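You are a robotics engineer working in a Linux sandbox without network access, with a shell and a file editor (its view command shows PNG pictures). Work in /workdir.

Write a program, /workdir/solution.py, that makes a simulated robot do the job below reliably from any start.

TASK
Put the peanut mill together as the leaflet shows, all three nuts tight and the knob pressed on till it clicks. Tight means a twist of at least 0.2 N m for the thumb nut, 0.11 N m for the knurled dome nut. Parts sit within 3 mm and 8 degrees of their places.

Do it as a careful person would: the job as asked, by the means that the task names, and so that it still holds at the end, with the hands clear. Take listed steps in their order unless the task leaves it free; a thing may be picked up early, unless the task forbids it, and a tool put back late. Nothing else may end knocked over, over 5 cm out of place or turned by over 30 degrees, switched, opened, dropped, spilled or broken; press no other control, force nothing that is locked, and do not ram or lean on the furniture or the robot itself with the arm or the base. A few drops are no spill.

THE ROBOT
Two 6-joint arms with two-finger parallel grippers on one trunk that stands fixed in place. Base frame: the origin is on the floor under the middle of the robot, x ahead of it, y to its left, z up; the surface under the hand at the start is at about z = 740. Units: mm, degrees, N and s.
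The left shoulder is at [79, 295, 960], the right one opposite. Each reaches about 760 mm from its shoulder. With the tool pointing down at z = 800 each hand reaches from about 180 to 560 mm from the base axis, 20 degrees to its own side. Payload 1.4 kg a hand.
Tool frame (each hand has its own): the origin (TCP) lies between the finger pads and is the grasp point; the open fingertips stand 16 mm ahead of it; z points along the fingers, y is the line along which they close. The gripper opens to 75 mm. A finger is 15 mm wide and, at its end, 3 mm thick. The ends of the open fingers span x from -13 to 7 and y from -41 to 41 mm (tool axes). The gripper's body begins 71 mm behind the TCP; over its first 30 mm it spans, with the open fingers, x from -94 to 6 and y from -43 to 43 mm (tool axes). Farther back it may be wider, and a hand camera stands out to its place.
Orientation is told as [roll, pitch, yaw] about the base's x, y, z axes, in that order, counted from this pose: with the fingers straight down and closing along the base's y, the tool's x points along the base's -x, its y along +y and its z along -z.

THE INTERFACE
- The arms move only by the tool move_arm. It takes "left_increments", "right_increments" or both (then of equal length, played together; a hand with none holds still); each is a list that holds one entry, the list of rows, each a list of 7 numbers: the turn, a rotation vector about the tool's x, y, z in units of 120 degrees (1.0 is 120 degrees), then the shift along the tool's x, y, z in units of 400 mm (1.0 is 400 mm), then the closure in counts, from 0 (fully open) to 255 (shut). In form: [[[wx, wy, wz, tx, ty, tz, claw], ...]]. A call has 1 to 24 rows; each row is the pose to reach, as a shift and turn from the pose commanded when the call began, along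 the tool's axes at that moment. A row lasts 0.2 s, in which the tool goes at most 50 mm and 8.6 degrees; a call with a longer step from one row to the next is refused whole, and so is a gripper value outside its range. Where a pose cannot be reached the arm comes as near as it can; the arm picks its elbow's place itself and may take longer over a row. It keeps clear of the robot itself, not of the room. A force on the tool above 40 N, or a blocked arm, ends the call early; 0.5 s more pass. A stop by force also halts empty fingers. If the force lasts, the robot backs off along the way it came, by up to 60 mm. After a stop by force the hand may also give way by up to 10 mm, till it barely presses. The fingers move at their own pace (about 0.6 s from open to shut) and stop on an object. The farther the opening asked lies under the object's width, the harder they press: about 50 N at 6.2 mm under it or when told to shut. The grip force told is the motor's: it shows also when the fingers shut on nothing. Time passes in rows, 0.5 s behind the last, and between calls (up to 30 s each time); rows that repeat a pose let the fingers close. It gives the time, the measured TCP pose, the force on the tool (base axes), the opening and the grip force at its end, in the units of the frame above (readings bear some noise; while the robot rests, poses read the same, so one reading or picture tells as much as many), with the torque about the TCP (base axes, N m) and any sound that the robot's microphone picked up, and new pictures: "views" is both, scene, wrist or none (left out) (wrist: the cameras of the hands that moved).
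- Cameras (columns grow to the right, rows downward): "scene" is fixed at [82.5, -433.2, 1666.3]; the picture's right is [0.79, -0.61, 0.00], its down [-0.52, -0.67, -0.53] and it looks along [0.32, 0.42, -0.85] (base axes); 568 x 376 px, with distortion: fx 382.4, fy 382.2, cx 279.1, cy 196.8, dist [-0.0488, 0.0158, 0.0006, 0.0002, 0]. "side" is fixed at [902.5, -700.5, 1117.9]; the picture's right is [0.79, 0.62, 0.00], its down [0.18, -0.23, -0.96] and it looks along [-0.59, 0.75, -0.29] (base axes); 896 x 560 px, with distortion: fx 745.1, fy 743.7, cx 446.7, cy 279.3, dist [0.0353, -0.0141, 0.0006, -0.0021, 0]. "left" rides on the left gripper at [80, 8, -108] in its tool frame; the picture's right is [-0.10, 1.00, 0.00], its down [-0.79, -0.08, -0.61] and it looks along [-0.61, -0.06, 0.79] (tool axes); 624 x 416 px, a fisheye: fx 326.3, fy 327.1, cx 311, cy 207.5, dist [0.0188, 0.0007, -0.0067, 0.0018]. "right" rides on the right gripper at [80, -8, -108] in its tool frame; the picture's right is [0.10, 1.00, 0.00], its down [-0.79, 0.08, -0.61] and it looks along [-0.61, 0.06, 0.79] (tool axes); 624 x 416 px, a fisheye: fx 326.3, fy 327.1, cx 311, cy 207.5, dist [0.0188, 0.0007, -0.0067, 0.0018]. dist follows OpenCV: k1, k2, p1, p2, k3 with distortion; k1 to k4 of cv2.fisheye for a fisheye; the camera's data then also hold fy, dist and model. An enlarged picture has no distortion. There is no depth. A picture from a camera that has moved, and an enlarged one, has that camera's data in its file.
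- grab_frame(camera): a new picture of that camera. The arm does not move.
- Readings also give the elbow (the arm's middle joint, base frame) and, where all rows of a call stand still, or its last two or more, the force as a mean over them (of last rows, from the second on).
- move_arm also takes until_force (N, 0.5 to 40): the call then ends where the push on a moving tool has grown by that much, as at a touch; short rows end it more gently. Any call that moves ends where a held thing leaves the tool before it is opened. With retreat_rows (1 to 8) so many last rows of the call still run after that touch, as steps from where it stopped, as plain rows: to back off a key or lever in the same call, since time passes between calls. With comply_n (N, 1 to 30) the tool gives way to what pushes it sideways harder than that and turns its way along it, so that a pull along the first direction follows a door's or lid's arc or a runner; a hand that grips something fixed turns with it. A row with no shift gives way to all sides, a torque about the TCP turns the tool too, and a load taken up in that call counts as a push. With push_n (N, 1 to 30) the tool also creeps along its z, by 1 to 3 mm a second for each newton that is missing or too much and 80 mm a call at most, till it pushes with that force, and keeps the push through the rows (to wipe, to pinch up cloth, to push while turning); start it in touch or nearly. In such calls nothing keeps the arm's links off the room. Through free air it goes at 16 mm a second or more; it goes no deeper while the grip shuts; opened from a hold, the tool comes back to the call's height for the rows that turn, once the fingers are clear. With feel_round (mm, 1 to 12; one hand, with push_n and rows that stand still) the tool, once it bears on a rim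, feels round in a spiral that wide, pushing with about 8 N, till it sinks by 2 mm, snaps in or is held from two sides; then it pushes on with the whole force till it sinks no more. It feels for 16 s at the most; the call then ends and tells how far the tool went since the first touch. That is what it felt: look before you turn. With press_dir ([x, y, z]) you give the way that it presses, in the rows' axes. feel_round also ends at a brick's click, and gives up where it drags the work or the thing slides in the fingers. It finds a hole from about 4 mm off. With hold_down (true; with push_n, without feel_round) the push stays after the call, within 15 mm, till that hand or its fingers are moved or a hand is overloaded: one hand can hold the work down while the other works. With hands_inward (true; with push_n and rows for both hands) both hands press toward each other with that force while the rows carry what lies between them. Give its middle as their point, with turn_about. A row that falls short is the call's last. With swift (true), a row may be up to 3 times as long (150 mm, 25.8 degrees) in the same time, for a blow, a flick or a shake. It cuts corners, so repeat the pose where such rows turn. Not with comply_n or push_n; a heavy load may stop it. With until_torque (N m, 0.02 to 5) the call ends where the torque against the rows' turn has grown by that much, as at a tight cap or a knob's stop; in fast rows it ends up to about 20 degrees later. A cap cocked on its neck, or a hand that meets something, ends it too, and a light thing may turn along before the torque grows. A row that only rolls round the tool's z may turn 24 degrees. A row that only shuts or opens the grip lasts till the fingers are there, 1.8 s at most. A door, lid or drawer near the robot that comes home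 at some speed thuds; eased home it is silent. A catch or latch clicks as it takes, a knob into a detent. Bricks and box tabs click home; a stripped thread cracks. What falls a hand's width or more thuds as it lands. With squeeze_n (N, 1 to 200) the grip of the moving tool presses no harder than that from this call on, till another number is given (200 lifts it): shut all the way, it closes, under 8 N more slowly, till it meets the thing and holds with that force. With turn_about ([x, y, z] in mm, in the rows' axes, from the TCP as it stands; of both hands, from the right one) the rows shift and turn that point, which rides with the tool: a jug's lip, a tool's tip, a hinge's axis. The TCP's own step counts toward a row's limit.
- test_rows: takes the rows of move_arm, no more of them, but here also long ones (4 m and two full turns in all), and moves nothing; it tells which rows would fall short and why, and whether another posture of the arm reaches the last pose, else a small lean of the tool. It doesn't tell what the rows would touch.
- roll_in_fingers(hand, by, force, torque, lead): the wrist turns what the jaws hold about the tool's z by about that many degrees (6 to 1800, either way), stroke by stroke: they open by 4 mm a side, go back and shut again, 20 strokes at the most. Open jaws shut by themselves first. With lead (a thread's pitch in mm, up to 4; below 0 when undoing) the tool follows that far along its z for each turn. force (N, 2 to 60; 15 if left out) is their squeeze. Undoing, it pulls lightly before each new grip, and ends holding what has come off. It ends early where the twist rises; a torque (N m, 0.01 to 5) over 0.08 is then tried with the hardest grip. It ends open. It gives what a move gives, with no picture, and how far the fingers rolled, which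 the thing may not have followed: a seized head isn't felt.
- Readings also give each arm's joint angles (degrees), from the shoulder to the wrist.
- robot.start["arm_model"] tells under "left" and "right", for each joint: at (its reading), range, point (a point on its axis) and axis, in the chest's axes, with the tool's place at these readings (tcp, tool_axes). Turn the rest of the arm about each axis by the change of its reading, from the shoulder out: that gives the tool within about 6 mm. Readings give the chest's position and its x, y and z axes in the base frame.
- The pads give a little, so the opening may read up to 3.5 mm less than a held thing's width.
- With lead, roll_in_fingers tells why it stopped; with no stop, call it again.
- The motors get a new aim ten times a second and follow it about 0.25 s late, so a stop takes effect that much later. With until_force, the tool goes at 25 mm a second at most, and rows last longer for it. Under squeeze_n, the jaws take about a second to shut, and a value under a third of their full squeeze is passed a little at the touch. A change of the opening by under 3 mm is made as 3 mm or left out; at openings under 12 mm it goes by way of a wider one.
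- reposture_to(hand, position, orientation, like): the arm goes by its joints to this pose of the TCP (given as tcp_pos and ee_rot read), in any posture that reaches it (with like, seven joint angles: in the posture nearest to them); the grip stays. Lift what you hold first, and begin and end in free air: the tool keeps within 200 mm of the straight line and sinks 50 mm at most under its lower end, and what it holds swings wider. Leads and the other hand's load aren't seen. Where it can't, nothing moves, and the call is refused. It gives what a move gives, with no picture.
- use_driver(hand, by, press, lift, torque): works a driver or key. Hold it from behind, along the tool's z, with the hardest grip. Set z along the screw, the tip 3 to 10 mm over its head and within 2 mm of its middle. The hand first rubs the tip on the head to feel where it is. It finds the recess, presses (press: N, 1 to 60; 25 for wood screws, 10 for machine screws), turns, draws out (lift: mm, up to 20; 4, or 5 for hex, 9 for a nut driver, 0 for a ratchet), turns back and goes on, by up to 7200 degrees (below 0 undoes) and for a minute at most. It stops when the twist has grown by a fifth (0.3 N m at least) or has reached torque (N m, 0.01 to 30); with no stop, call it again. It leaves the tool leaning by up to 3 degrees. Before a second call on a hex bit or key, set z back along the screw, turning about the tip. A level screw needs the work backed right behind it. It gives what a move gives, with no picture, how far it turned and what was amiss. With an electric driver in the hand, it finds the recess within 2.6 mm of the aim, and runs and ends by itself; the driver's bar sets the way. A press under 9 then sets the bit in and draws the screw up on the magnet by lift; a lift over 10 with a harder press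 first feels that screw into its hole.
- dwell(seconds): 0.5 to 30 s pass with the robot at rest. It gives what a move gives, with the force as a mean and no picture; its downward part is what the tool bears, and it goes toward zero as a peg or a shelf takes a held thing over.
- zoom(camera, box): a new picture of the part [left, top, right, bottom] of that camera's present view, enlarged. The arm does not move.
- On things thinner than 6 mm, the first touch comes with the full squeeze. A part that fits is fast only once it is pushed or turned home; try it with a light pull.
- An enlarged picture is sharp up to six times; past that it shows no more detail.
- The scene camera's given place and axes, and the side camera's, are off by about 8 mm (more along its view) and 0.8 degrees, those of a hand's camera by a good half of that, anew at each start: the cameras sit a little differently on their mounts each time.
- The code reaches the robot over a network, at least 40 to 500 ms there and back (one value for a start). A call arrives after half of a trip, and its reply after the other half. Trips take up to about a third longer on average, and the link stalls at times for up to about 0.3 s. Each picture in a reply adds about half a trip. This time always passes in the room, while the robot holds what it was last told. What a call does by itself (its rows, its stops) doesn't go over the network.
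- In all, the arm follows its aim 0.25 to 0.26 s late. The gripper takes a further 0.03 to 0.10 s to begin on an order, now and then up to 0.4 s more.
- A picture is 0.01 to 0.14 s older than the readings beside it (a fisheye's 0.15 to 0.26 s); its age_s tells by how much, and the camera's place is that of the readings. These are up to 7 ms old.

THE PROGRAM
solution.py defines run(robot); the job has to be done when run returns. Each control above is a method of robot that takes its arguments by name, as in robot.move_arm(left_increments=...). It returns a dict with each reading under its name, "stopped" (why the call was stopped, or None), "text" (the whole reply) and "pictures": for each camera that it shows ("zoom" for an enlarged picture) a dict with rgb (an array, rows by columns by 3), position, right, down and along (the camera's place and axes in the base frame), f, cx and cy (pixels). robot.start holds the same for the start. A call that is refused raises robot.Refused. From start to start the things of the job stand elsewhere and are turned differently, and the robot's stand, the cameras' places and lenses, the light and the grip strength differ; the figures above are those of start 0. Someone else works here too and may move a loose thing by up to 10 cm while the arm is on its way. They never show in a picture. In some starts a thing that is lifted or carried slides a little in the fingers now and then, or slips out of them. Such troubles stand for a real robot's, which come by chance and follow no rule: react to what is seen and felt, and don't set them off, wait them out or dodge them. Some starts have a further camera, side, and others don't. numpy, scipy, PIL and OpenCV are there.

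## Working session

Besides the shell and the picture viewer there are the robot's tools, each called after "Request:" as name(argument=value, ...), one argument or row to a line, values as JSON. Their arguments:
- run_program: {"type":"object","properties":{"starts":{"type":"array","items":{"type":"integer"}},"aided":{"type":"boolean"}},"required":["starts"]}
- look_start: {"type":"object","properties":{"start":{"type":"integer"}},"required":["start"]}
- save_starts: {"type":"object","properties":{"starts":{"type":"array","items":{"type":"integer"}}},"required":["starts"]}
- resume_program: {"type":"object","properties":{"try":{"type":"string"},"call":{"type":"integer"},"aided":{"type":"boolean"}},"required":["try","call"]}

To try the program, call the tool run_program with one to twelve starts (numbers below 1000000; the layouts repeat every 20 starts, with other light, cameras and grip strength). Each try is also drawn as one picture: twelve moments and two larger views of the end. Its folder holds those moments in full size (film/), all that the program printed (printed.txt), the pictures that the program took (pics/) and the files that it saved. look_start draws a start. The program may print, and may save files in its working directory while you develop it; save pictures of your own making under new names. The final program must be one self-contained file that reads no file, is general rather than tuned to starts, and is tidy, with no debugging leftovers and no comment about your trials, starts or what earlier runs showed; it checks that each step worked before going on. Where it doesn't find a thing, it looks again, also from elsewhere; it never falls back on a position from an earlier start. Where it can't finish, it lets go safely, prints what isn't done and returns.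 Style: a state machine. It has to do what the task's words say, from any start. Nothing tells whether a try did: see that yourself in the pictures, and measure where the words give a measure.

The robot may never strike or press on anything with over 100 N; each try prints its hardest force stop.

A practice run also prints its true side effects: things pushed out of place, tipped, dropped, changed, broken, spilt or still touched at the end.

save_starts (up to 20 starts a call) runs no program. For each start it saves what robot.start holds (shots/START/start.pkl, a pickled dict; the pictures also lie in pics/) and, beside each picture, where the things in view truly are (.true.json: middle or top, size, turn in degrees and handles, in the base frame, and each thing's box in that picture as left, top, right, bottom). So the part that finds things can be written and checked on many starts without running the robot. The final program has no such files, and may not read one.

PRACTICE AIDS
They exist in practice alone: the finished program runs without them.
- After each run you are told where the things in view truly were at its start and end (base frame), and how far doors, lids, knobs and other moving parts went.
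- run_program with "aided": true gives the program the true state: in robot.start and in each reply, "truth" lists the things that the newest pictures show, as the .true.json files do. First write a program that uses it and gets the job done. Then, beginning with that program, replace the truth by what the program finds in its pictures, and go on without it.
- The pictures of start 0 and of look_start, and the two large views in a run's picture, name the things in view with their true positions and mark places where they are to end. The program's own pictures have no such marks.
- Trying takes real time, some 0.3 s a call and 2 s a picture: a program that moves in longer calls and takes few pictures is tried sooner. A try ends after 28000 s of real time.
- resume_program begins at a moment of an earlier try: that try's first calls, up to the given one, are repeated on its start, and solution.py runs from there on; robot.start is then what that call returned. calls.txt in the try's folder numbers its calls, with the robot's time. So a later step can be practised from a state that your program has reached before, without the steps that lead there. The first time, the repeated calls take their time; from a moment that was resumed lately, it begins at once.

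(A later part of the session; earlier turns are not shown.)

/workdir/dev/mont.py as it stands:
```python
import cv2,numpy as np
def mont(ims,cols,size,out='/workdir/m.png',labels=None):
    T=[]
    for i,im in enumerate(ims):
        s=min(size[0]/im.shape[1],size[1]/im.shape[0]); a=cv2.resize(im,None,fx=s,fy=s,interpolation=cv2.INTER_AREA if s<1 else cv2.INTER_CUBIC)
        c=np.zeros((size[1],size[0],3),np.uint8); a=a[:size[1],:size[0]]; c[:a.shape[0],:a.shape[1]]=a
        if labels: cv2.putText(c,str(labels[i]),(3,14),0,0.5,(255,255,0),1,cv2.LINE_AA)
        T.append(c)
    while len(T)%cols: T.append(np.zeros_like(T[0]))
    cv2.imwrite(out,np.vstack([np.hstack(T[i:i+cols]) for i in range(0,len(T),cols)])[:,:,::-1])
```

```bash
cd /workdir && cat dev/kin.py dev/exp.py dev/lib.py
```

```text
import numpy as np, cv2
from scipy.spatial.transform import Rotation as Rot
DOWN = np.diag([-1.0, 1.0, -1.0])
SIDE = {"left": 1.0, "right": -1.0}
UPPER, FORE, FORE_BEND = 264.0, np.hypot(245, 60), np.arctan2(60, 245)
WRIST, HAND, HAND_OFF = 74.0, 166.3, 44.0
Q_LO = np.radians([-148, -88, 2, -88, -88, -118]); Q_HI = np.radians([148, 118, 175, 88, 88, 118])
def rot(v): return cv2.Rodrigues(np.asarray(v, float))[0]
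def rotvec(R): return Rot.from_matrix(R).as_rotvec()
def rx(a): c,s=np.cos(a),np.sin(a); return np.array([[1,0,0],[0,c,-s],[0,s,c]])
def ry(a): c,s=np.cos(a),np.sin(a); return np.array([[c,0,s],[0,1,0],[-s,0,c]])
def rz(a): c,s=np.cos(a),np.sin(a); return np.array([[c,-s,0],[s,c,0],[0,0,1]])
def pose(R=np.eye(3), p=(0,0,0)):
    T=np.eye(4); T[:3,:3]=R; T[:3,3]=p; return T
def inv(T): return pose(T[:3,:3].T, -T[:3,:3].T@T[:3,3])
def fk(hand, q):
    A=rz(q[0]); p=np.array([60,300*SIDE[hand],960.0])+A[:,0]*20
    p=p+A@ry(q[1])[:,2]*UPPER+A@ry(q[1]+q[2]-FORE_BEND)[:,2]*FORE
    B=A@ry(q[1]+q[2]+q[3]); p=p+B[:,2]*WRIST
    R=B@rx(q[4])@rz(q[5])
    return pose(R,p+R@[HAND_OFF,0,HAND])
def ik(hand,T):
    R=T[:3,:3]; w=T[:3,3]-R@[HAND_OFF,0,HAND]-[60,300*SIDE[hand],960.0]
    q0=np.arctan2(w[1],w[0]); M=rz(-q0)@R
    q4=-np.arcsin(np.clip(M[1,2],-1,1)); pitch=np.arctan2(M[0,2],M[2,2])%(2*np.pi); q5=np.arctan2(M[1,0],M[1,1])
    r=np.hypot(w[0],w[1])-20-WRIST*np.sin(pitch); z=w[2]-WRIST*np.cos(pitch)
    c=(r*r+z*z-UPPER**2-FORE**2)/(2*UPPER*FORE)
    if abs(c)>1: return None
    b=np.arccos(c); q1=np.arctan2(r,z)-np.arctan2(FORE*np.sin(b),UPPER+FORE*np.cos(b))
    return np.array([q0,q1,b+FORE_BEND,pitch-q1-b-FORE_BEND,q4,q5])
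def read_pose(r,hand):
    return pose(Rot.from_euler('xyz',r[hand+'_ee_rot'],degrees=True).as_matrix()@DOWN, r[hand+'_tcp_pos'])
def read_q(r,hand):
    a=np.array(r[hand+'_joint angles']); s=SIDE[hand]
    return np.radians([-s*a[0],a[1],a[3],a[4],-s*(a[5]-90),-s*a[6]])
def tool(p,yaw=0,tilt=0):
    return pose(rz(np.radians(yaw))@ry(-np.radians(tilt))@DOWN,p)
def cam_pose(p): return pose(np.array([p['right'],p['down'],p['along']]).T,p['position'])
from kin import *
import pickle, time
np.set_printoptions(precision=2,suppress=True,linewidth=170)
def project(p,X,T=None):
    T=cam_pose(p) if T is None else T
    c=(np.atleast_2d(X)-T[:3,3])@T[:3,:3]
    if p.get('model')=='fisheye':
        r=np.hypot(c[:,0],c[:,1])+1e-9; t=np.arctan2(r,c[:,2]); k=p['dist']; t2=t*t
        s=t*(1+t2*(k[0]+t2*(k[1]+t2*(k[2]+t2*k[3]))))/r; x,y=c[:,0]*s,c[:,1]*s
    else:
        x,y=c[:,0]/c[:,2],c[:,1]/c[:,2]
        if 'dist' in p:
            k1,k2,p1,p2,k3=p['dist']; r2=x*x+y*y; g=1+r2*(k1+r2*(k2+r2*k3))
            x,y=x*g+2*p1*x*y+p2*(r2+2*x*x),y*g+p1*(r2+2*y*y)+2*p2*x*y
    return np.c_[p['f']*x+p['cx'],p.get('fy',p['f'])*y+p['cy']]
class Rob:
    def __init__(s,robot):
        s.robot=robot; s.r=robot.start; s.log=[]
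        s.cmd={h:read_pose(s.r,h) for h in SIDE}
        if s.r['time_s']==0:
            for h in SIDE: s.cmd[h][:3,:3]=DOWN
        s.claw={h:0 for h in SIDE}
    def rows(s,h,Ts,**kw):
        for i in range(0,len(Ts),24):
            C=inv(s.cmd[h]); rows=[]
            for T in Ts[i:i+24]:
                D=C@T; rows.append([*map(float,rotvec(D[:3,:3])/np.radians(120)),*map(float,D[:3,3]/400),s.claw[h]])
            s.r=s.robot.move_arm(**{h+'_increments':[rows]},**kw)
            s.cmd[h]=Ts[i:i+24][-1]
            s.log.append(dict(kind='move',hand=h,cmd=s.cmd[h],r={k:v for k,v in s.r.items() if k!='pictures'}))
            if s.r['stopped']: print('STOP',s.r['stopped']); return s.r
        return s.r
    def goq(s,h,T,step=(35,7),**kw):
        a,b=ik(h,s.cmd[h]),ik(h,T)
        for n in range(1,200):
            Ts=[fk(h,a+(b-a)*i/n) for i in range(n+1)]
            D=[inv(A)@B for A,B in zip(Ts,Ts[1:])]
            if max(np.linalg.norm(d[:3,3]) for d in D)<step[0] and max(np.linalg.norm(rotvec(d[:3,:3])) for d in D)<np.radians(step[1]): break
        return s.rows(h,Ts[1:],**kw)
    def go(s,h,T,step=(25,6),**kw):
        A=s.cmd[h]; w=rotvec(A[:3,:3].T@T[:3,:3]); d=T[:3,3]-A[:3,3]
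        n=int(max(np.linalg.norm(d)/step[0],np.degrees(np.linalg.norm(w))/step[1]))+1
        return s.rows(h,[pose(A[:3,:3]@rot(w*i/n),A[:3,3]+d*i/n) for i in range(1,n+1)],**kw)
    def keep(s,r,cam,key,tag):
        p=dict(r['pictures'][key]); p.update(kind='pic',cam=cam,tag=tag,truth=r.get('truth'),r={k:v for k,v in s.r.items() if k not in('pictures','truth')})
        s.log.append(p); return p
    def grab(s,cam,tag=''): return s.keep(s.robot.grab_frame(camera=cam),cam,cam,tag)
    def zoom(s,cam,box,tag=''): return s.keep(s.robot.zoom(camera=cam,box=[int(round(b)) for b in box]),cam,'zoom',tag)
    def save(s): pickle.dump(s.log,open('log.pkl','wb'))
def okq(q,m=4): return q is not None and np.all(q>Q_LO+np.radians(m)) and np.all(q<Q_HI-np.radians(m)) and q[2]>np.radians(28)
def view_pose(h,mount,X,dist,zen,az,off=28):
    """camera sees X from zenith angle zen, heading az; X lies off degrees from the tool's z"""
    d=rz(np.radians(az))@np.array([np.sin(np.radians(zen)),0,-np.cos(np.radians(zen))])
    T=tool((0,0,0),az,zen-off); T[:3,3]=np.asarray(X)-d*dist-T[:3,:3]@mount[:3,3]
    return T
def zoom_at(R,h,full,X,rad,tag):
    u=project(full,X)[0]; r=max(52,full['f']*rad/np.linalg.norm(X-full['position']))
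    b=np.array([u[0]-r,u[1]-r,u[0]+r,u[1]+r]); b[[0,2]]=np.clip(b[[0,2]],0,624); b[[1,3]]=np.clip(b[[1,3]],0,416)
    return R.zoom(h,b,tag)
import glob,sys,pickle,time,os
sys.path.insert(0,'/workdir/dev')
for _f in sorted(glob.glob('/workdir/dev/src/*.py')): exec(compile(open(_f).read(),_f,'exec'))
from mont import mont
import kin
np.set_printoptions(precision=2,suppress=True,linewidth=190)
NAMES={'mill stand':'stand','catch cup':'cup','mill deck':'deck','burr ring':'ring','burr shaft':'shaft','feed auger':'auger','seal ring':'seal','mill hopper':'hopper','hopper lid':'lid','crank spacer':'spacer','mill crank':'crank','thumb nut':'nut','knurled dome nut':'dome','crank knob':'knob','burr board':'board','crank board':'board'}
def true_things(truth):
    out=[]
    for t in truth:
        n=NAMES.get(t['name'])
        if n in SHAPES and t['tilt']==0:
            R=rz(t['yaw']*DEG); c=np.array(t['centre'])-R@SHAPES[n].middle; c[2]=t['foot_top_z'][0]
            out.append((n,pose(R,c)))
    return out
def draw(view,items,scale=1,others=()):
    im=cv2.resize(view.rgb,None,fx=scale,fy=scale,interpolation=cv2.INTER_CUBIC) if scale!=1 else view.rgb.copy()
    for shape,T in items:
        P,_=view.outline(shape,T,others)
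        for u in (view.project(apply(T,P))+0.5)*scale-0.5: cv2.circle(im,(int(u[0]*16),int(u[1]*16)),14,(0,255,255),-1,cv2.LINE_AA,4)
    return im
```

```bash
cd /workdir && cat dev/src/*.py
```

```text
from functools import lru_cache
from itertools import product

import cv2
import numpy as np
from scipy import ndimage
from scipy.spatial import ConvexHull
from scipy.spatial.transform import Rotation

# ----------------------------------------------------------------------------
# Geometry. Poses are 4 x 4 matrices in mm; angles are in radians.
# ----------------------------------------------------------------------------

DEG = np.pi / 180
UP = np.array([0.0, 0.0, 1.0])
norm = np.linalg.norm


def unit(v):
    v = np.asarray(v, float)
    return v / (norm(v, axis=-1, keepdims=True) + 1e-12)


def rot(vector):
    return cv2.Rodrigues(np.asarray(vector, float))[0]


def rotvec(R):
    return Rotation.from_matrix(R).as_rotvec()


def rx(a):
    c, s = np.cos(a), np.sin(a)
    return np.array([[1, 0, 0], [0, c, -s], [0, s, c]])


def ry(a):
    c, s = np.cos(a), np.sin(a)
    return np.array([[c, 0, s], [0, 1, 0], [-s, 0, c]])


def rz(a):
    c, s = np.cos(a), np.sin(a)
    return np.array([[c, -s, 0], [s, c, 0], [0, 0, 1]])


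def pose(R=np.eye(3), p=(0, 0, 0)):
    T = np.eye(4)
    T[:3, :3], T[:3, 3] = R, p
    return T


def inv(T):
    return pose(T[:3, :3].T, -T[:3, :3].T @ T[:3, 3])


def apply(T, points):
    return np.asarray(points, float) @ T[:3, :3].T + T[:3, 3]


def shifted(T, shift):
    return pose(T[:3, :3], T[:3, 3] + shift)


def about(point, R):
    """The motion that turns by R about a point."""
    return pose(R, point - R @ point)


def angle_between(a, b):
    return float(np.arccos(np.clip(unit(a) @ unit(b), -1, 1)))


def turn_onto(a, b):
    """The smallest turn that takes direction a to direction b."""
    axis = np.cross(a, b)
    if norm(axis) < 1e-9:
        axis = np.cross(a, [0.6, 0.8, 0.0])
    return rot(unit(axis) * angle_between(a, b))


def wrap(angle, period=2 * np.pi):
    return (angle + period / 2) % period - period / 2


def heading(v):
    return float(np.arctan2(v[1], v[0]))


def gap(A, B):
    """Distance and angle between two poses."""
    cos = (np.trace(A[:3, :3].T @ B[:3, :3]) - 1) / 2
    return norm(A[:3, 3] - B[:3, 3]), float(np.arccos(np.clip(cos, -1, 1)))


def blend(A, B, t):
    turn = rotvec(A[:3, :3].T @ B[:3, :3])
    return pose(A[:3, :3] @ rot(turn * t), A[:3, 3] + (B[:3, 3] - A[:3, 3]) * t)
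# ----------------------------------------------------------------------------
# Shapes: signed distances for clearance checks, outlines for the cameras.
# ----------------------------------------------------------------------------


def circle_edge(centre, radius, pitch):
    a = np.linspace(0, 2 * np.pi, max(12, int(2 * np.pi * radius / pitch)), endpoint=False)
    return centre + radius * np.c_[np.cos(a), np.sin(a), 0 * a], np.c_[-np.sin(a), np.cos(a), 0 * a]


def line_edge(a, b, pitch):
    a, b = np.asarray(a, float), np.asarray(b, float)
    n = max(1, int(norm(b - a) / pitch))
    return a + np.outer((np.arange(n) + 0.5) / n, b - a), np.tile(unit(b - a), (n, 1))


def join_edges(edges):
    return np.vstack([e[0] for e in edges]), np.vstack([e[1] for e in edges])


def extruded(flat, z, z0, z1):
    tall = np.abs(z - (z0 + z1) / 2) - (z1 - z0) / 2
    return np.minimum(np.maximum(flat, tall), 0) + np.hypot(np.maximum(flat, 0), np.maximum(tall, 0))


class Lathe:
    """A turned body. Profile points are (radius, z); a third entry marks one that shows no edge."""

    CELL, PAD = 0.125, 6.0

    def __init__(self, profile, x=0.0):
        self.x = x
        self.rz = np.array([p[:2] for p in profile], float)
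        self.sharp = [p for p in profile if len(p) == 2 and p[0] > 0]
        self.low = np.array([-self.PAD, self.rz[:, 1].min() - self.PAD])
        self.high = self.rz.max(0) + self.PAD
        mask = np.zeros(((self.high - self.low) / self.CELL + 2).astype(int)[::-1], np.uint8)
        through = np.where(self.rz[:, :1] == 0, self.rz - [self.PAD, 0], self.rz)
        cv2.fillPoly(mask, [np.round((through - self.low) / self.CELL).astype(np.int32)], 1)
        outside, inside = ndimage.distance_transform_edt(1 - mask), ndimage.distance_transform_edt(mask)
        self.table = (outside - np.maximum(inside - 1, 0)) * self.CELL

    def distance(self, P):
        r, z = np.hypot(P[..., 0] - self.x, P[..., 1]), P[..., 2]
        rc, zc = np.minimum(r, self.high[0]), np.clip(z, self.low[1], self.high[1])
        near = self.table[((zc - self.low[1]) / self.CELL + 0.5).astype(int),
                          ((rc - self.low[0]) / self.CELL + 0.5).astype(int)]
        return near + np.hypot(r - rc, z - zc)

    def creases(self, pitch):
        return [circle_edge([self.x, 0, z], r, pitch) for r, z in self.sharp]

    def silhouettes(self, eye, pitch):
        away, bearing = np.hypot(eye[0] - self.x, eye[1]), np.arctan2(eye[1], eye[0] - self.x)
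        edges = []
        for (r0, z0), (r1, z1) in zip(self.rz, self.rz[1:]):
            if z1 - z0 < 0.6 * pitch:
                continue
            cos = (r0 + (r1 - r0) * (eye[2] - z0) / (z1 - z0)) / (away + 1e-9)
            for side in (-1, 1) if abs(cos) < 0.95 else ():
                c, s = rz(bearing + side * np.arccos(cos))[:2, 0]
                edges.append(line_edge([self.x + r0 * c, r0 * s, z0], [self.x + r1 * c, r1 * s, z1], pitch))
        return edges


class Slab:
    """A plate from x0 to x1 with rounded corners."""

    def __init__(self, x0, x1, width, corner, z0, z1, y=0.0):
        self.centre, self.corner, self.z = np.array([(x0 + x1) / 2, y]), corner, (z0, z1)
        self.half = np.array([(x1 - x0) / 2, width / 2]) - corner

    def flat_distance(self, P):
        a = np.abs(P[..., 0] - self.centre[0]) - self.half[0]
        b = np.abs(P[..., 1] - self.centre[1]) - self.half[1]
        return np.minimum(np.maximum(a, b), 0) + np.hypot(np.maximum(a, 0), np.maximum(b, 0)) - self.corner

    def distance(self, P):
        return extruded(self.flat_distance(P), P[..., 2], *self.z)

    def creases(self, pitch):
        signs = np.array([[1, 1], [-1, 1], [-1, -1], [1, -1], [1, 1]])
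        edges = []
        for z, k in product(self.z, range(4)):
            here, there = (np.append(self.centre + s * self.half, z) for s in signs[k:k + 2])
            out = rz((k + 1) * np.pi / 2)[:, 0] * self.corner
            if norm(there - here) > pitch:
                edges.append(line_edge(here + out, there + out, 1.5 * pitch))
            if self.corner > pitch:
                points, tangents = circle_edge(here, self.corner, pitch)
                keep = np.all((points - here)[:, :2] * signs[k] > 0, axis=1)
                edges.append((points[keep], tangents[keep]))
        return edges

    def silhouettes(self, eye, pitch):
        return []


class Bore:
    """An upright hole, round or with six flats, that is cut out of a shape."""

    def __init__(self, x, radius, z0, z1, hexagon=False):
        self.x, self.radius, self.z, self.hexagon = x, radius, (z0, z1), hexagon

    def distance(self, P):
        return extruded(np.hypot(P[..., 0] - self.x, P[..., 1]) - self.radius, P[..., 2], self.z[0], self.z[1] + 9)

    def creases(self, pitch):
        if not self.hexagon:
            return [circle_edge([self.x, 0, z], self.radius, pitch) for z in self.z]
        corners = [rz(k * np.pi / 3)[:, 0] * self.radius + [self.x, 0, self.z[1]] for k in range(7)]
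        return [line_edge(a, b, pitch) for a, b in zip(corners, corners[1:])]


class Coil:
    """A round bead that winds about the z axis."""

    def __init__(self, radius, bead, lead, z0, z1):
        self.radius, self.bead, self.lead, self.z = radius, bead, lead, (z0, z1)
        z = np.linspace(z0, z1, 170)
        a = (z - (z0 + z1) / 2) / lead * 2 * np.pi
        self.spine = np.c_[radius * np.cos(a), radius * np.sin(a), z]
        self.tangents = unit(np.gradient(self.spine, axis=0))

    def distance(self, P):
        phase = sum(self.z) / 2 + np.arctan2(P[..., 1], P[..., 0]) * self.lead / (2 * np.pi)
        nearest = np.clip(P[..., 2] - wrap(P[..., 2] - phase, self.lead), *self.z)
        return np.hypot(np.hypot(P[..., 0], P[..., 1]) - self.radius, P[..., 2] - nearest) - self.bead

    def creases(self, pitch):
        return []

    def silhouettes(self, eye, pitch):
        out = unit(np.cross(self.tangents, eye - self.spine)) * self.bead
        return [(self.spine + side * out, self.tangents) for side in (-1, 1)]


class Hull:
    """A convex body."""

    def __init__(self, corners):
        self.corners = np.array(corners, float)
        self.planes = np.unique(ConvexHull(self.corners).equations.round(5), axis=0)

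    def distance(self, P):
        return (P @ self.planes[:, :3].T + self.planes[:, 3]).max(-1)

    def creases(self, pitch):
        return [(self.corners, self.corners)]


class Shape:
    """Several bodies less some bores. The origin lies under the middle; z is up as assembled."""

    def __init__(self, bodies, bores=(), pitch=1.2, clear=False):
        self.bodies, self.bores, self.pitch, self.clear = bodies, bores, pitch, clear
        points, tangents = join_edges([e for b in [*bodies, *bores] for e in b.creases(pitch)])
        exposed = np.abs(self.distance(points)) < 0.3
        self.creases = points[exposed], tangents[exposed]
        self.low, self.high = points.min(0), points.max(0)
        self.middle = (self.low + self.high) / 2
        self.radius = norm(points - self.middle, axis=1).max()

    def distance(self, P):
        d = np.minimum.reduce([b.distance(P) for b in self.bodies])
        for bore in self.bores:
            d = np.maximum(d, -bore.distance(P))
        return d

    def hides(self, points, eye, margin=-0.15):
        """Which of the points this shape hides from the eye (all in its own frame)."""
        hidden = np.zeros(len(points), bool)
        if self.clear:
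            return hidden
        rays = unit(eye - points) + 1e-9
        ends = np.stack([(self.low - 2 - points) / rays, (self.high + 2 - points) / rays])
        t, leave = np.maximum(ends.min(0).max(1), 0.4), ends.max(0).min(1)
        live = np.flatnonzero(t < leave)
        stride = 0.4
        while len(live):
            d = self.distance(points[live] + rays[live] * t[live, None])
            hidden[live] = d < margin
            t[live] += np.maximum(d, stride)
            stride = min(stride * 1.35, 3.0)
            live = live[~hidden[live] & (t[live] < leave[live])]
        return hidden

    def outline(self, eye):
        """Points and tangents of the edges that an eye sees."""
        points, tangents = join_edges([self.creases] + [e for b in self.bodies for e in b.silhouettes(eye, self.pitch)])
        seen = ~self.hides(points, eye)
        return points[seen], tangents[seen]
# ----------------------------------------------------------------------------
# The gripper, in tool axes.
# ----------------------------------------------------------------------------

# Sections through a finger: z, back edge x, and the inner and outer face's distance from the pad.
FINGER = [(16, -3.5, 0, 2.7), (2, -17, 0, 5.2), (-12, -31, 0.9, 7.6), (-32, -51, 2.2, 16), (-50, -98, 3, 25), (-66, -98, 3, 34)]
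# Edges of a finger that its camera sees: two points (x, distance from the pad, z) and the number of samples.
FINGER_EDGES = [((6.6, 0.6, 15.7), (6.6, 1.9, 15.7), 10), ((6.87, 3.05, 14.12), (7.06, 7.59, -11.83), 20),
                ((7.06, 7.59, -11.83), (7.12, 20.31, -42.29), 30), ((-5.66, 0.05, 13.69), (-16.35, 0.06, 1.99), 8),
                ((-16.35, 0.06, 1.99), (-41.89, 1.81, -25.95), 25)]


def finger_edges(opening):
    edges = []
    for side, (a, b, count) in product((-1, 1), FINGER_EDGES[:5 if opening > 40 else 3]):
        a, b = (np.array([x, side * (opening / 2 + w), z]) for x, w, z in (a, b))
        edges.append(line_edge(a, b, norm(b - a) / (count + 0.5)))
    return join_edges(edges)


@lru_cache(None)
def gripper_shape(opening):
    def section(side, z, back, inner, outer):
        return [(x, side * (opening / 2 + w), z) for x in (back, 7) for w in (inner, outer)]

    hulls = [Hull(section(side, *FINGER[a]) + section(side, *FINGER[b]))
             for side in (-1, 1) for a, b in ((0, 2), (2, 3), (3, 5))]
    hulls.append(Hull(list(product((-101, 8), (-50, 50), (-88, -60)))))
    hulls.append(Hull(list(product((-73, -15), (-29, 29), (-230, -88)))))
    return Shape(hulls)
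SOFT = None
POST_X = 75.0
POST = [(0, 14), (11, 14, SOFT), (8, 19, SOFT), (8, 68), (4, 68, SOFT), (4, 116), (0, 116)]
SHAPES = {
    "stand": Shape([Slab(-100, 100, 110, 16, 0, 14), Lathe(POST, -POST_X), Lathe(POST, POST_X)], [Bore(0, 27, 10, 14)], 2.0),
    "cup": Shape([Lathe([(0, 0), (26, 0), (26, 54), (24, 54), (24, 2, SOFT), (0, 2)])], pitch=2.0, clear=True),
    "deck": Shape([Slab(-90, 90, 56, 16, 0, 20)] + [Lathe([(0, 20), (11, 20, SOFT), (11, 24), (0, 24)], x) for x in (-POST_X, POST_X)],
                  [Bore(0, 21, 10, 20), Bore(-POST_X, 5, 0, 24), Bore(POST_X, 5, 0, 24)], 2.0),
    "ring": Shape([Lathe([(14, 0), (20, 0), (20, 19), (19, 20), (15, 20), (14, 19, SOFT)])]),
    "shaft": Shape([Lathe([(0, 10), (12, 10), (12, 14, SOFT), (5, 30, SOFT), (4, 30, SOFT), (4, 109), (3, 109, SOFT), (3, 121), (0, 121)])]),
    "seal": Shape([Lathe([(21, 0), (27, 0), (27, 4), (21, 4)])], pitch=1.6),
    "hopper": Shape([Lathe([(21, 0), (26, 0), (30.5, 20, SOFT), (30.5, 51), (28, 51), (28, 20, SOFT)]), Slab(25, 89, 24, 6, 0, 6), Slab(-89, -25, 24, 6, 0, 6)],
                    [Bore(-POST_X, 5, 0, 6), Bore(POST_X, 5, 0, 6)], 2.0),
    "lid": Shape([Lathe([(4.5, 0), (27, 0), (27, 5, SOFT), (30, 5), (30, 9), (10, 9), (10, 24), (4.5, 24)])], pitch=1.6),
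    "spacer": Shape([Lathe([(4.5, 0), (10, 0), (10, 5), (4.5, 5)])], pitch=0.8),
    "nut": Shape([Lathe([(4, 0), (8, 0), (8, 4, SOFT), (13.5, 4), (13.5, 15), (4.5, 15)])], pitch=1.0),
    "board": Shape([Slab(-110, 110, 280, 12, 0, 9)], pitch=4.0),
}
# ----------------------------------------------------------------------------
# Pictures, and fitting outlines to them.
# ----------------------------------------------------------------------------


class Frame:
    """A pose that a fit may change, by about `turn` and `shift` (base axes) against its parent."""

    def __init__(self, T, turn=0.0, shift=0.0, parent=None, pivot=None):
        self.T, self.parent = T.copy(), parent
        self.pivot = T[:3, 3].copy() if pivot is None else np.array(pivot, float)
        self.sigma = np.maximum(np.r_[np.broadcast_to(turn, 3), np.broadcast_to(shift, 3)], 1e-6)
        self.moved = np.zeros(6)

    def chain(self):
        return [self] + (self.parent.chain() if self.parent else [])


class View:
    """A picture whose camera sits at `mount` on a frame."""

    def __init__(self, picture, frame, mount=np.eye(4)):
        self.picture, self.frame, self.mount = picture, frame, mount
        self.f, self.rgb = picture["f"], picture["rgb"]
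        self.size = np.array(self.rgb.shape[1::-1])
        self.image = cv2.GaussianBlur(np.log(self.rgb.astype(np.float32) + 24), (0, 0), 0.8)
        self.blind = np.zeros(self.rgb.shape[:2], np.uint8)

    @property
    def T(self):
        return self.frame.T @ self.mount

    def pixels(self, rays):
        """Pixels of rays that are given in the camera's axes."""
        p = self.picture
        x, y, z = rays[..., 0], rays[..., 1], rays[..., 2]
        if p.get("model") == "fisheye":
            r = np.hypot(x, y) + 1e-9
            t = np.arctan2(r, z)
            gain = t * np.polyval([*p["dist"][::-1], 1], t * t) / r
            x, y = x * gain, y * gain
        else:
            z = np.maximum(z, 1e-3)
            x, y = x / z, y / z
            if "dist" in p:
                k1, k2, p1, p2, k3 = p["dist"]
                r2 = np.minimum(x * x + y * y, 2.0)
                gain = np.polyval([k3, k2, k1, 1], r2)
                x, y = (x * gain + 2 * p1 * x * y + p2 * (r2 + 2 * x * x),
                        y * gain + 2 * p2 * x * y + p1 * (r2 + 2 * y * y))
        return np.stack([self.f * x + p["cx"], p.get("fy", self.f) * y + p["cy"]], -1)

    def project(self, points):
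        return self.pixels(apply(inv(self.T), points))

    def shows(self, pixels):
        inside = np.all((pixels > 2) & (pixels < self.size - 3), axis=-1)
        at = np.clip(pixels, 0, self.size - 1).astype(int)
        return inside & (self.blind[at[..., 1], at[..., 0]] == 0)

    def sample(self, pixels, image=None):
        pixels = np.clip(pixels, -9, 9999).astype(np.float32)
        return cv2.remap(self.image if image is None else image, pixels, None, cv2.INTER_LINEAR,
                         borderMode=cv2.BORDER_REPLICATE)

    def outline(self, shape, T, others=()):
        """The edges of a shape that this picture shows, past other (shape, pose) pairs."""
        eye = self.T[:3, 3]
        points, tangents = shape.outline(apply(inv(T), eye))
        world = apply(T, points)
        seen = self.shows(self.project(world))
        for other, place in others:
            if other is not shape or place is not T:
                back = inv(place)
                seen[seen] = ~other.hides(apply(back, world[seen]), apply(back, eye))
        return points[seen], tangents[seen]


def edge_field(image, floor):
    """Per pixel, the doubled angle of the colour gradient as a vector that saturates at length 1."""
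    gx = cv2.Sobel(image, cv2.CV_32F, 1, 0, scale=1 / 8)
    gy = cv2.Sobel(image, cv2.CV_32F, 0, 1, scale=1 / 8)
    ones = np.ones((1, 3), np.float32)
    xx, yy, xy = (cv2.transform(a, ones) for a in (gx * gx, gy * gy, gx * gy))
    power = xx + yy
    scale = 1 / (power + 0.5 * cv2.blur(power, (5, 5)) + floor ** 2)
    return cv2.merge([(xx - yy) * scale, 2 * xy * scale]) * 1.25


def doubled_normals(along):
    along = unit(along)
    return np.stack([along[..., 1] ** 2 - along[..., 0] ** 2, -2 * along[..., 0] * along[..., 1]], -1)


def slide(view, points, tangents, reach, grain):
    """Scores edges (base frame) at all shifts across the line of sight, up to `reach` mm in steps of `grain`.

    Returns the scores and the two steps in the base frame that their columns and rows stand for.
    """
    C = view.T
    middle = points.mean(0)
    depth = norm(middle - C[:3, 3])
    axes = turn_onto(C[:3, 2], middle - C[:3, 3]) @ C[:3, :3]

    def flat(P):
        P = (P - C[:3, 3]) @ axes
        return P[:, :2] / P[:, 2:] * depth / grain

    at, n = flat(points), int(np.ceil(reach / grain))
    weights = doubled_normals(flat(points + 0.1 * tangents) - at)
    low, high = np.floor(at.min(0)).astype(int), np.ceil(at.max(0)).astype(int) + 1
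    u, v = np.meshgrid(np.arange(low[0] - n, high[0] + n), np.arange(low[1] - n, high[1] + n))
    pixels = view.pixels(np.stack([u, v, 0 * u + depth / grain], -1) @ (axes.T @ C[:3, :3]))
    coarse = grain * view.f / depth
    image = cv2.GaussianBlur(view.image, (0, 0), 0.45 * coarse) if coarse > 1.5 else view.image
    field = edge_field(view.sample(pixels, image), 0.016) * view.shows(pixels)[..., None]
    template = np.zeros((*(high - low)[::-1], 2), np.float32)
    cell = np.round(at - low).astype(int)
    np.add.at(template, (cell[:, 1], cell[:, 0]), weights / len(at))
    return cv2.matchTemplate(field, template, cv2.TM_CCORR), axes[:, :2] * grain


def best_shift(view, points, tangents, reach, grain):
    """The shift (base frame) at which the edges match the picture best, and its score."""
    scores, steps = slide(view, points, tangents, reach, grain)
    scores = cv2.GaussianBlur(scores, (0, 0), 0.6)
    _, score, _, at = cv2.minMaxLoc(scores)
    return steps @ (np.array(at) - len(scores) // 2), score


class Match:
    """The colour steps that one picture shows across the edges of one shape, within `reach` mm."""

    def __init__(self, view, frame, points, tangents, reach, offset=np.zeros(3), weight=1.0):
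        self.view, self.frame, self.points, self.weight = view, frame, points, weight
        M = inv(view.T) @ shifted(frame.T, offset)
        X = apply(M, points)
        self.depth = float(norm(X, axis=1).mean())
        rays = unit(X)
        self.normals = unit(np.cross(rays, tangents @ M[:3, :3].T))
        along = np.cross(self.normals, rays)
        self.pixel = self.depth / view.f
        step = max(0.7 * self.pixel, reach / 20)
        n = max(int(reach / step), 5) + 2
        lines = rays[:, None] + self.normals[:, None] * (np.arange(-n, n + 1) * step / self.depth)[:, None]
        spread = max(self.pixel, 0.3) / self.depth
        pixels = [view.pixels(lines + k * spread * along[:, None]) for k in (-1, 0, 1)]
        profile = sum(view.sample(p) for p in pixels) / 3
        slope = norm(profile[:, 2:] - profile[:, :-2], axis=2) * view.shows(pixels[1][:, 1:-1])
        left, mid, right = slope[:, :-2], slope[:, 1:-1], slope[:, 2:]
        peaks = np.where((mid > left) & (mid >= right) & (left > 0) & (right > 0), mid, 0)
        fine = 0.5 * (right - left) / np.maximum(2 * mid - left - right, 1e-6)
        order = np.argsort(-peaks, axis=1)[:, :5]
        peaks = np.take_along_axis(peaks, order, 1)
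        self.found = (order - (n - 2) + np.clip(np.take_along_axis(fine, order, 1), -1, 1)) * step
        self.strength = peaks ** 3 / (peaks ** 3 + 0.035 ** 3 + (0.25 * peaks[:, :1]) ** 3)

    def residuals(self, sigma):
        """Per edge point: place, direction of the miss, miss in mm, and the trust in it."""
        C = self.view.T
        world = apply(self.frame.T, self.points)
        normals = self.normals @ C[:3, :3].T
        reach = norm(world - C[:3, 3], axis=1)
        miss = self.found - (np.sum((world - C[:3, 3]) * normals, 1) * self.depth / reach)[:, None]
        like = self.strength * np.exp(-0.5 * (miss / max(sigma, 0.7 * self.pixel)) ** 2)
        total = like.sum(1)
        mean = (like ** 2 * miss).sum(1) / ((like ** 2).sum(1) + 1e-12)
        return world, normals * (self.depth / reach)[:, None], mean, total / (total + 0.15)

    def score(self, sigma=0.3):
        return float(self.residuals(sigma)[3].mean())


def adjust(matches, sigmas):
    """Moves all frames that the matches hang on till the edges agree, ever more strictly."""
    frames = list({id(f): f for m in matches for f in m.frame.chain() + m.view.frame.chain()}.values())
    column = {id(f): slice(6 * i, 6 * i + 6) for i, f in enumerate(frames)}
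    scale = np.concatenate([f.sigma for f in frames])
    for sigma in sigmas:
        H, g = np.eye(len(scale)), -np.concatenate([f.moved for f in frames]) / scale
        for m in matches:
            world, normals, miss, trust = m.residuals(sigma)
            J = np.zeros((len(world), len(scale)))
            for sign, chain in ((1, m.frame.chain()), (-1, m.view.frame.chain())):
                for f in chain:
                    J[:, column[id(f)]] += sign * np.c_[np.cross(world - f.pivot, normals), normals]
            J *= scale
            w = m.weight * trust / (0.5 ** 2 + m.pixel ** 2 + sigma ** 2)
            H += J.T @ (J * w[:, None])
            g += J.T @ (w * miss)
        step = np.linalg.solve(H, g) * scale
        motion = {id(f): shifted(about(f.pivot, rot(step[column[id(f)]][:3])), step[column[id(f)]][3:]) for f in frames}
        for f in frames:
            f.moved += step[column[id(f)]]
            for link in f.chain():
                f.T, f.pivot = motion[id(link)] @ f.T, apply(motion[id(link)], f.pivot)
```

```bash
cd /workdir && python3 tab.py 2>/dev/null | head -60; cat tab.py; cat dev/dims.py dev/t6.py dev/t1.py dev/t2.py; ls runs/006_start13/pics | head -50
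```

```text
mill stand
   0 [440, -6, 798] 48 0 [740, 856] 
   1 [482, 93, 798] -134 0 [740, 856] 
   2 [587, -16, 798] -97 0 [740, 856] 
   3 [430, -149, 798] 85 0 [740, 856] 
   4 [523, -158, 798] -15 0 [740, 856] 
   5 [578, -9, 798] -4 0 [740, 856] 
   6 [478, -16, 798] -19 0 [740, 856] 
   7 [530, -101, 798] 34 0 [740, 856] 
   8 [483, -91, 798] -65 0 [740, 856] 
   9 [573, -28, 798] 46 0 [740, 856] 
   10 [530, 18, 798] -59 0 [740, 856] 
   11 [608, -84, 798] -1 0 [740, 856] 
   12 [618, 27, 798] 84 0 [740, 856] 
   13 [427, -1, 798] -16 0 [740, 856] 
   14 [474, -214, 798] 4 0 [740, 856] 
   15 [566, 26, 798] 178 0 [740, 856] 
   16 [607, 11, 798] -30 0 [740, 856] 
   17 [636, -50, 798] -134 0 [740, 856] 
   18 [545, -33, 798] 149 0 [740, 856] 
   19 [549, -51, 798] -19 0 [740, 856] 
catch cup
   0 [404, 483, 767] -3 0 [740, 794] 
   1 [508, 520, 767] -15 0 [740, 794] 
   2 [526, 450, 767] 56 0 [740, 794] 
   3 [451, 257, 776] -90 0 [749, 803] 
   4 [400, 347, 767] -33 0 [740, 794] 
   5 [551, 422, 767] -158 0 [740, 794] 
   6 [605, 452, 767] 5 0 [740, 794] 
   7 [419, 393, 767] 162 0 [740, 794] 
   8 [592, 338, 767] -120 0 [740, 794] 
   9 [572, 402, 772] 44 15 [737, 808] 
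   10 [585, 411, 771] -85 12 [739, 803] 
   11 [499, 436, 767] 85 0 [740, 794] 
   12 [520, 431, 767] 120 0 [740, 794] 
   13 [395, 497, 767] 24 0 [740, 794] 
   14 [445, 253, 776] 97 0 [749, 803] 
   15 [426, 479, 767] -117 0 [740, 794] 
   16 [448, 437, 767] -97 0 [740, 794] 
   17 [568, 432, 767] -99 0 [740, 794] 
   18 [594, 450, 767] -52 0 [740, 794] 
   19 [487, 447, 767] 133 0 [740, 794] 
mill deck
   0 [560, 325, 761] -90 0 [749, 773] 
   1 [610, 375, 761] -90 0 [749, 773] 
   2 [726, 266, 761] 108 0 [749, 773] 
   3 [560, 175, 761] -90 0 [749, 773] 
   4 [610, 175, 761] -90 0 [749, 773] 
   5 [681, 219, 761] -67 0 [749, 773] 
   6 [610, 275, 761] -90 0 [749, 773] 
   7 [602, 284, 761] 161 5 [740, 782] 
   8 [610, 175, 761] -90 0 [749, 773] 
   9 [660, 275, 761] -90 0 [749, 773] 
   10 [660, 275, 761] -90 0 [749, 773] 
   11 [653, 168, 761] 170 0 [749, 773] 
   12 [705, 300, 760] 73 9 [740, 781] 
   13 [564, 280, 761] -101 0 [749, 773] 
   14 [562, 129, 761] 103 0 [749, 773] 
   15 [660, 325, 761] -90 0 [749, 773] 
   16 [654, 221, 761] 103 0 [749, 773] 
import json,glob,collections,pickle
T=collections.defaultdict(list)
for s in range(20):
    seen={}
    for f in glob.glob(f'shots/{s}/pics/*.true.json'):
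        for t in json.load(open(f))['things']:
            seen[(t['name'],tuple(t['centre']))]=t
    for k,t in seen.items():
        T[t['name']].append((s,{a:b for a,b in t.items() if a not in('name','box')}))
for n,l in T.items():
    print(n)
    for s,t in l: print('  ',s,[int(x) for x in t['centre']],int(t['yaw']),t['tilt'],[int(x) for x in t['foot_top_z']],{a:b for a,b in t.items() if a not in('centre','size','yaw','tilt','foot_top_z')} or '')
from lib import *
SOFT=None
def post(p): return [(0,p['h']),(11,p['h'],SOFT),(p['r'],p['h']+5,SOFT),(p['r'],p['s']),(p['r2'],p['s'],SOFT),(p['r2'],p['t']-0.8,SOFT),(p['r2']-0.8,p['t']),(0,p['t'])]
DEF={
'stand':(dict(h=14,c=16,X=75,r=8,s=68,r2=4,t=116,br=27,bz=10),lambda p:Shape([Slab(-100,100,110,p['c'],0,p['h']),Lathe(post(p),-p['X']),Lathe(post(p),p['X'])],[Bore(0,p['br'],p['bz'],p['h'])],2.0)),
'cup':(dict(r=26,ri=24,h=54),lambda p:Shape([Lathe([(0,0),(p['r'],0),(p['r'],p['h']),(p['ri'],p['h']),(p['ri'],2,SOFT),(0,2)])],pitch=2.0,clear=True)),
'deck':(dict(c=16,h=20,X=75,rb=11,hb=24,br=21,bz=10,hr=5,L=90,W=56),lambda p:Shape([Slab(-p['L'],p['L'],p['W'],p['c'],0,p['h'])]+[Lathe([(0,p['h']),(p['rb'],p['h'],SOFT),(p['rb'],p['hb']),(0,p['hb'])],x) for x in (-p['X'],p['X'])],[Bore(0,p['br'],p['bz'],p['h']),Bore(-p['X'],p['hr'],0,p['hb']),Bore(p['X'],p['hr'],0,p['hb'])],2.0)),
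'ring':(dict(r=20,z=19,r1=19,r2=15,r0=14),lambda p:Shape([Lathe([(p['r0'],0),(p['r'],0.5),(p['r'],p['z']),(p['r1'],20),(p['r2'],20),(14,19,SOFT)])])),
'shaft':(dict(r=12,z=10,z1=14,r1=5,z2=30,rs=4,rt=3),lambda p:Shape([Lathe([(0,10),(p['r'],p['z']),(p['r'],p['z1'],SOFT),(p['r1'],p['z2'],SOFT),(p['rs'],p['z2'],SOFT),(p['rs'],109),(p['rt'],109,SOFT),(p['rt'],121),(0,121)])])),
'seal':(dict(ri=21,r=27,h=4),lambda p:Shape([Lathe([(p['ri'],0),(p['r'],0),(p['r'],p['h']),(p['ri'],p['h'])])],pitch=1.6)),
'hopper':(dict(r0=26,r=30.5,z=20,ri=28,W=24,c=6,h=6,hr=5,X=75,H=51,L=89),lambda p:Shape([Lathe([(21,0),(p['r0'],0),(p['r'],p['z'],SOFT),(p['r'],p['H']),(p['ri'],p['H']),(28,20,SOFT)]),Slab(22,p['L'],p['W'],p['c'],0,p['h']),Slab(-p['L'],-22,p['W'],p['c'],0,p['h'])],[Bore(-p['X'],p['hr'],0,p['h']),Bore(p['X'],p['hr'],0,p['h'])],2.0)),
'lid':(dict(r0=27,z0=5,r=30,z1=9,rb=10,hr=4.5),lambda p:Shape([Lathe([(4.5,0),(p['r0'],0),(p['r0'],p['z0'],SOFT),(p['r'],p['z0']),(p['r'],p['z1']),(p['rb'],p['z1']),(p['rb'],24),(p['hr'],24)])],pitch=1.6)),
'spacer':(dict(r=10,hr=4.5,h=5),lambda p:Shape([Lathe([(4.5,0),(p['r'],0),(p['r'],p['h']),(p['hr'],p['h'])])],pitch=0.8)),
'nut':(dict(r0=8,z0=4,r=13.5,z1=14,r1=12.5,hr=4.5),lambda p:Shape([Lathe([(4,0),(p['r0'],0),(p['r0'],p['z0'],SOFT),(p['r'],p['z0']),(p['r'],p['z1']),(p['r1'],15),(p['hr'],15)])],pitch=1.0)),
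'dome':(dict(r=12,z1=12,r1=8.5,h=18),lambda p:Shape([Lathe([(0,12),(3.5,12,SOFT),(3.5,0),(p['r'],0),(p['r'],p['z1']),(p['r1'],p['h']),(0,p['h'])])],pitch=1.0)),
'knob':(dict(r0=10,r=13.5,z1=28,r1=10.5,h=37),lambda p:Shape([Lathe([(0,15),(3.5,15,SOFT),(3.5,0),(p['r0'],0),(p['r'],p['z1']),(p['r1'],p['h']),(0,p['h'])])],pitch=1.0)),
'crank':(dict(r=11.5,h=12,L=76.5,W=13,t=6,X=70,rp=3.5,hp=23,hr=4.5),lambda p:Shape([Lathe([(0,0),(p['r'],0),(p['r'],p['h']),(0,p['h'])]),Slab(6,p['L'],p['W'],0.5,0,p['t']),Lathe([(0,5),(p['rp'],5,SOFT),(p['rp'],p['hp']),(0,p['hp'])],p['X'])],[Bore(0,p['hr'],0,p['h'],True)],1.0)),
'auger':(dict(r=7,hr=4.5,R=8.2,b=2.1,lead=6,z0=3),lambda p:Shape([Lathe([(p['hr'],0),(p['r'],0),(p['r'],30),(p['hr'],30)]),Coil(p['R'],p['b'],p['lead'],p['z0'],30-p['z0'])],pitch=0.8)),
'board':(dict(c=12,h=9,z0=0),lambda p:Shape([Slab(-110,110,280,p['c'],p['z0'],p['h'])],pitch=4.0)),
}
from dims import *
import json
SH={n:f(p) for n,(p,f) in DEF.items()}; SHAPES.update(SH)
runs=['005_start13']+[f'008_start{s}' for s in (5,8,9,12,16,19)]
def instances(name):
    out=[]
    for run in runs:
        things,S=pickle.load(open(f'/workdir/runs/{run}/cams.pkl','rb'))
        for s in S:
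            p=s['pics'][-1]
            if NAMES.get(p['tag'])!=name or s['score']<0.6: continue
            v=View(p,Frame(s['Ct']))
            for n,T in true_things(s['pics'][0]['truth']):
                if n==name and np.all(abs(v.project(apply(T,SH[n].middle))-312)<230): out.append((v,T,s['Ct']@inv(s['C'])@s['T']))
    return out
def alledges(sh,eye): return join_edges([e for b in [*sh.bodies,*sh.bores] for e in b.creases(sh.pitch)]+[e for b in sh.bodies for e in b.silhouettes(eye,sh.pitch)])
from scipy.spatial import cKDTree
ims=[];lab=[]
for name in sys.argv[2:]:
    p0,fn=DEF[name]; p=dict(p0); I=instances(name)
    if len(I)>24: I=I[::len(I)//24]
    sh=fn(p); Fs=[]
    for v,T,G in I:
        oth=[(gripper_shape(70),G)]
        best=(-1,)
        for a in (np.arange(0,360,30) if name=='auger' else [0]):
            Ta=T@pose(rz(a*DEG)); P,t=v.outline(sh,Ta,oth); d,sc=best_shift(v,apply(Ta,P),t@Ta[:3,:3].T,5,0.4)
            if sc>best[0]: best=(sc,shifted(Ta,d))
        Fs.append(Frame(best[1],[.2*DEG,.2*DEG,(20 if name=='auger' else 0.5)*DEG],0.8))
    for reach,sg in [(3,1.2),(3,1),(2,.7),(2,.5),(1.5,.35),(1,.25),(1,.2),(1,.2)]:
        sh=fn(p); keys=list(p); pert=[fn({**p,k:p[k]+0.02}) for k in keys]; J=[];r=[]; sc=[]
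        for i,((v,T,G),F) in enumerate(zip(I,Fs)):
            P,t=v.outline(sh,F.T,[(gripper_shape(70),G)]); m=Match(v,F,P,t,reach); adjust([m],[sg]*2); sc.append(m.score(0.2))
            W,N,miss,tr=m.residuals(sg); eye=apply(inv(F.T),v.T[:3,3]); Nl=N@F.T[:3,:3]
            cols=[]
            for s2 in pert:
                Q,_=alledges(s2,eye); d,ix=cKDTree(Q).query(P); cols.append(np.clip(((Q[ix]-P)*Nl).sum(1)/0.02,-3,3))
            C=np.zeros((len(W),6*len(I))); C[:,6*i:6*i+6]=np.c_[np.cross(W-F.pivot,N),N]
            J.append(np.c_[np.array(cols).T,C]*tr[:,None]/0.6); r.append(miss*tr/0.6)
        J=np.vstack(J); r=np.concatenate(r); pr=1/np.r_[[2.]*len(keys),np.concatenate([F.sigma for F in Fs])]**2
        dx=np.linalg.solve(J.T@J+np.diag(pr),J.T@r-pr*np.r_[[p[k]-p0[k] for k in keys],np.concatenate([F.moved for F in Fs])])
        for k,d in zip(keys,dx): p[k]+=d
    print(name,len(I),{k:round(float(x),2) for k,x in p.items()},np.round(np.median(sc),2))
    for i in np.argsort([-v.f/norm(v.T[:3,3]-T[:3,3]) for v,T,G in I])[[0,len(I)//2,len(I)//4][:int(sys.argv[1])]]:
        v=I[i][0]; im=draw(v,[(sh,Fs[i].T)],2); u=v.project(apply(Fs[i].T,sh.creases[0]))*2; a=np.maximum(u.min(0)-35,0).astype(int); b=(u.max(0)+35).astype(int)
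        ims.append((255*(im[a[1]:b[1],a[0]:b[0]][::-1,::-1]/255)**0.75).astype(np.uint8))
mont(ims,4,(480,440))
from lib import *
def solve_run(run):
    L=pickle.load(open(f'/workdir/runs/{run}/log.pkl','rb'))
    seen={}
    for p in L:
        for t in p.get('truth') or []: seen[(t['name'],tuple(t['centre']))]=t
    things=[(n,Frame(T,[0,0,0.3*DEG],[0.3,0.3,0.05])) for n,T in true_things(seen.values())]
    stations=[]
    for p in L:
        if p['kind']!='pic' or p['cam']=='scene': continue
        h=p['cam']
        if 'dist' in p:
            C=kin.cam_pose(p); T=kin.read_pose(p['r'],h)
            stations.append(dict(h=h,C=C,T=T,q=kin.read_q(p['r'],h),frame=Frame(C,5*DEG,8,pivot=T[:3,3]),views=[]))
        stations[-1]['views'].append(View(p,stations[-1]['frame']))
    for s in stations:
        v=s['views'][0]; v.blind[260:]=1; F=s['frame']; best=(-1,None)
        E=[(apply(f.T,P),t@f.T[:3,:3].T) for n,f in things for P,t in [v.outline(SHAPES[n],f.T)]]
        P,t=join_edges(E); P,t=P[::3],t[::3]
        fld=edge_field(v.image,0.03)
        rng=np.random.default_rng(0); x=np.zeros(6); sg=np.r_[[3*DEG]*3,[3]*3]
        for bl,n in ((5,3000),(4,800),(3,500),(2,500),(1.2,300)):
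            fb=cv2.GaussianBlur(fld,(0,0),bl); X=x+rng.normal(size=(n,6))*sg; X[0]=x; sc=[]
            for y in X:
                B=inv(shifted(about(F.pivot,rot(y[:3])),y[3:])@s['C']); u=v.pixels(apply(B,P))
                if not sc: w=doubled_normals(v.pixels(apply(B,P+0.1*t))-u)
                sc.append((v.sample(u[None],fb)[0]*w*v.shows(u)[:,None]).sum())
            x=X[np.argmax(sc)]; sg=sg*np.r_[[0.45]*3,[0.7]*3]
        F.T=shifted(about(F.pivot,rot(x[:3])),x[3:])@s['C']
    others=[(SHAPES[n],f.T) for n,f in things if n!='board']
    for reach,sig in ((6,[3,2,1.5,1]),(3,[1,0.7,0.5,0.5])):
        M=[]
        for s in stations:
            s['M']=[Match(v,f,P,t,reach) for v in s['views'] for n,f in things for P,t in [v.outline(SHAPES[n],f.T)] if len(P)>10]
            adjust(s['M'],sig)
    return things,stations
if __name__=='__main__':
    things,stations=solve_run(sys.argv[1])
    for s in stations:
        E=s['frame'].T@inv(s['C']); Tt=E@s['T']
        print(s['h'][0],np.degrees(s['q']).round().astype(int),'world',rotvec(E[:3,:3])/DEG,'tool',rotvec(s['T'][:3,:3].T@Tt[:3,:3])/DEG,(Tt[:3,3]-s['T'][:3,3]).round(1),round(np.mean([m.score(0.5) for m in s['M']]),2))
    pickle.dump(([(n,f.T) for n,f in things],[dict(h=s['h'],C=s['C'],T=s['T'],q=s['q'],Ct=s['frame'].T,pics=[v.picture for v in s['views']],score=np.mean([m.score(0.5) for m in s['M']])) for s in stations]),open(f'/workdir/runs/{sys.argv[1]}/cams.pkl','wb'))
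from lib import *
from scipy.optimize import least_squares
def torques(q):
    p=q[1]+q[2]+q[3]
    a=264*np.sin(q[1]); b=252*np.sin(q[1]+q[2]-0.24); c=(74*np.sin(p)+60*np.sin(p)*np.cos(q[4]))
    t4=0.9*c; t3=t4+2.0*b; t2=t3+3.3*a; t5=0.7*70*np.sin(q[4])*np.cos(p)
    return np.array([0,t2,t3,t4,t5,0])*9.81e-3
for run in sys.argv[1:]:
  things,S=pickle.load(open(f'/workdir/runs/{run}/cams.pkl','rb'))
  for h in ('left','right'):
    D=[s for s in S if s['h']==h and s['score']>0.63]
    M0=np.mean([inv(s['T'])@s['C'] for s in D],0); M0[:3,:3]=Rotation.from_matrix(M0[:3,:3]).as_matrix()
    for s in D:
        T=pose(Rotation.from_matrix(s['C'][:3,:3]@M0[:3,:3].T).as_matrix(),s['T'][:3,3]); s['qq']=kin.ik(h,T)
    sig=np.r_[[3*DEG]*6,[0.5*DEG]*3,[5]*3,[0.3*DEG]*4]
    def res(x):
        out=[]
        for s in D:
            q=s['qq']+x[:6]+torques(s['qq'])*np.r_[0,x[12:16],0]
            C=kin.fk(h,q)@pose(rot(x[6:9])@M0[:3,:3],M0[:3,3]+x[9:12])
            A=rz(q[0]); far=[0,-50,200]
            out.append(np.r_[rotvec(s['Ct'][:3,:3]@C[:3,:3].T)@A/DEG/0.3,(apply(s['Ct'],far)-apply(C,far))@A])
        return np.array(out)
    r=least_squares(lambda x:np.r_[res(x).ravel(),x/sig],np.zeros(16),x_scale=sig,loss='soft_l1')
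    x=r.x; print(h,'off',x[:6]/DEG,'cam',x[6:9]/DEG,x[9:12],'flex',x[12:]/DEG); E=res(x)*[.3,.3,.3,1,1,1]; print(' rms',np.sqrt((E**2).mean(0)))
    if len(sys.argv)==2:
        for s,e in zip(D,E): print(np.degrees(s['q']).round().astype(int),e)
000_left.json
000_left.png
000_right.json
000_right.png
000_scene.json
000_scene.png
000_side.json
000_side.png
003_right.json
003_right.png
004_zoom.json
004_zoom.png
006_zoom.json
006_zoom.png
007_zoom.json
007_zoom.png
008_zoom.json
008_zoom.png
009_zoom.json
009_zoom.png
010_zoom.json
010_zoom.png
011_zoom.json
011_zoom.png
012_zoom.json
012_zoom.png
013_zoom.json
013_zoom.png
076_right.json
076_right.png
077_zoom.json
077_zoom.png
078_zoom.json
078_zoom.png
079_left.json
079_left.png
080_zoom.json
080_zoom.png
083_right.json
083_right.png
084_zoom.json
084_zoom.png
085_zoom.json
085_zoom.png
086_left.json
086_left.png
087_zoom.json
087_zoom.png
090_right.json
090_right.png
```

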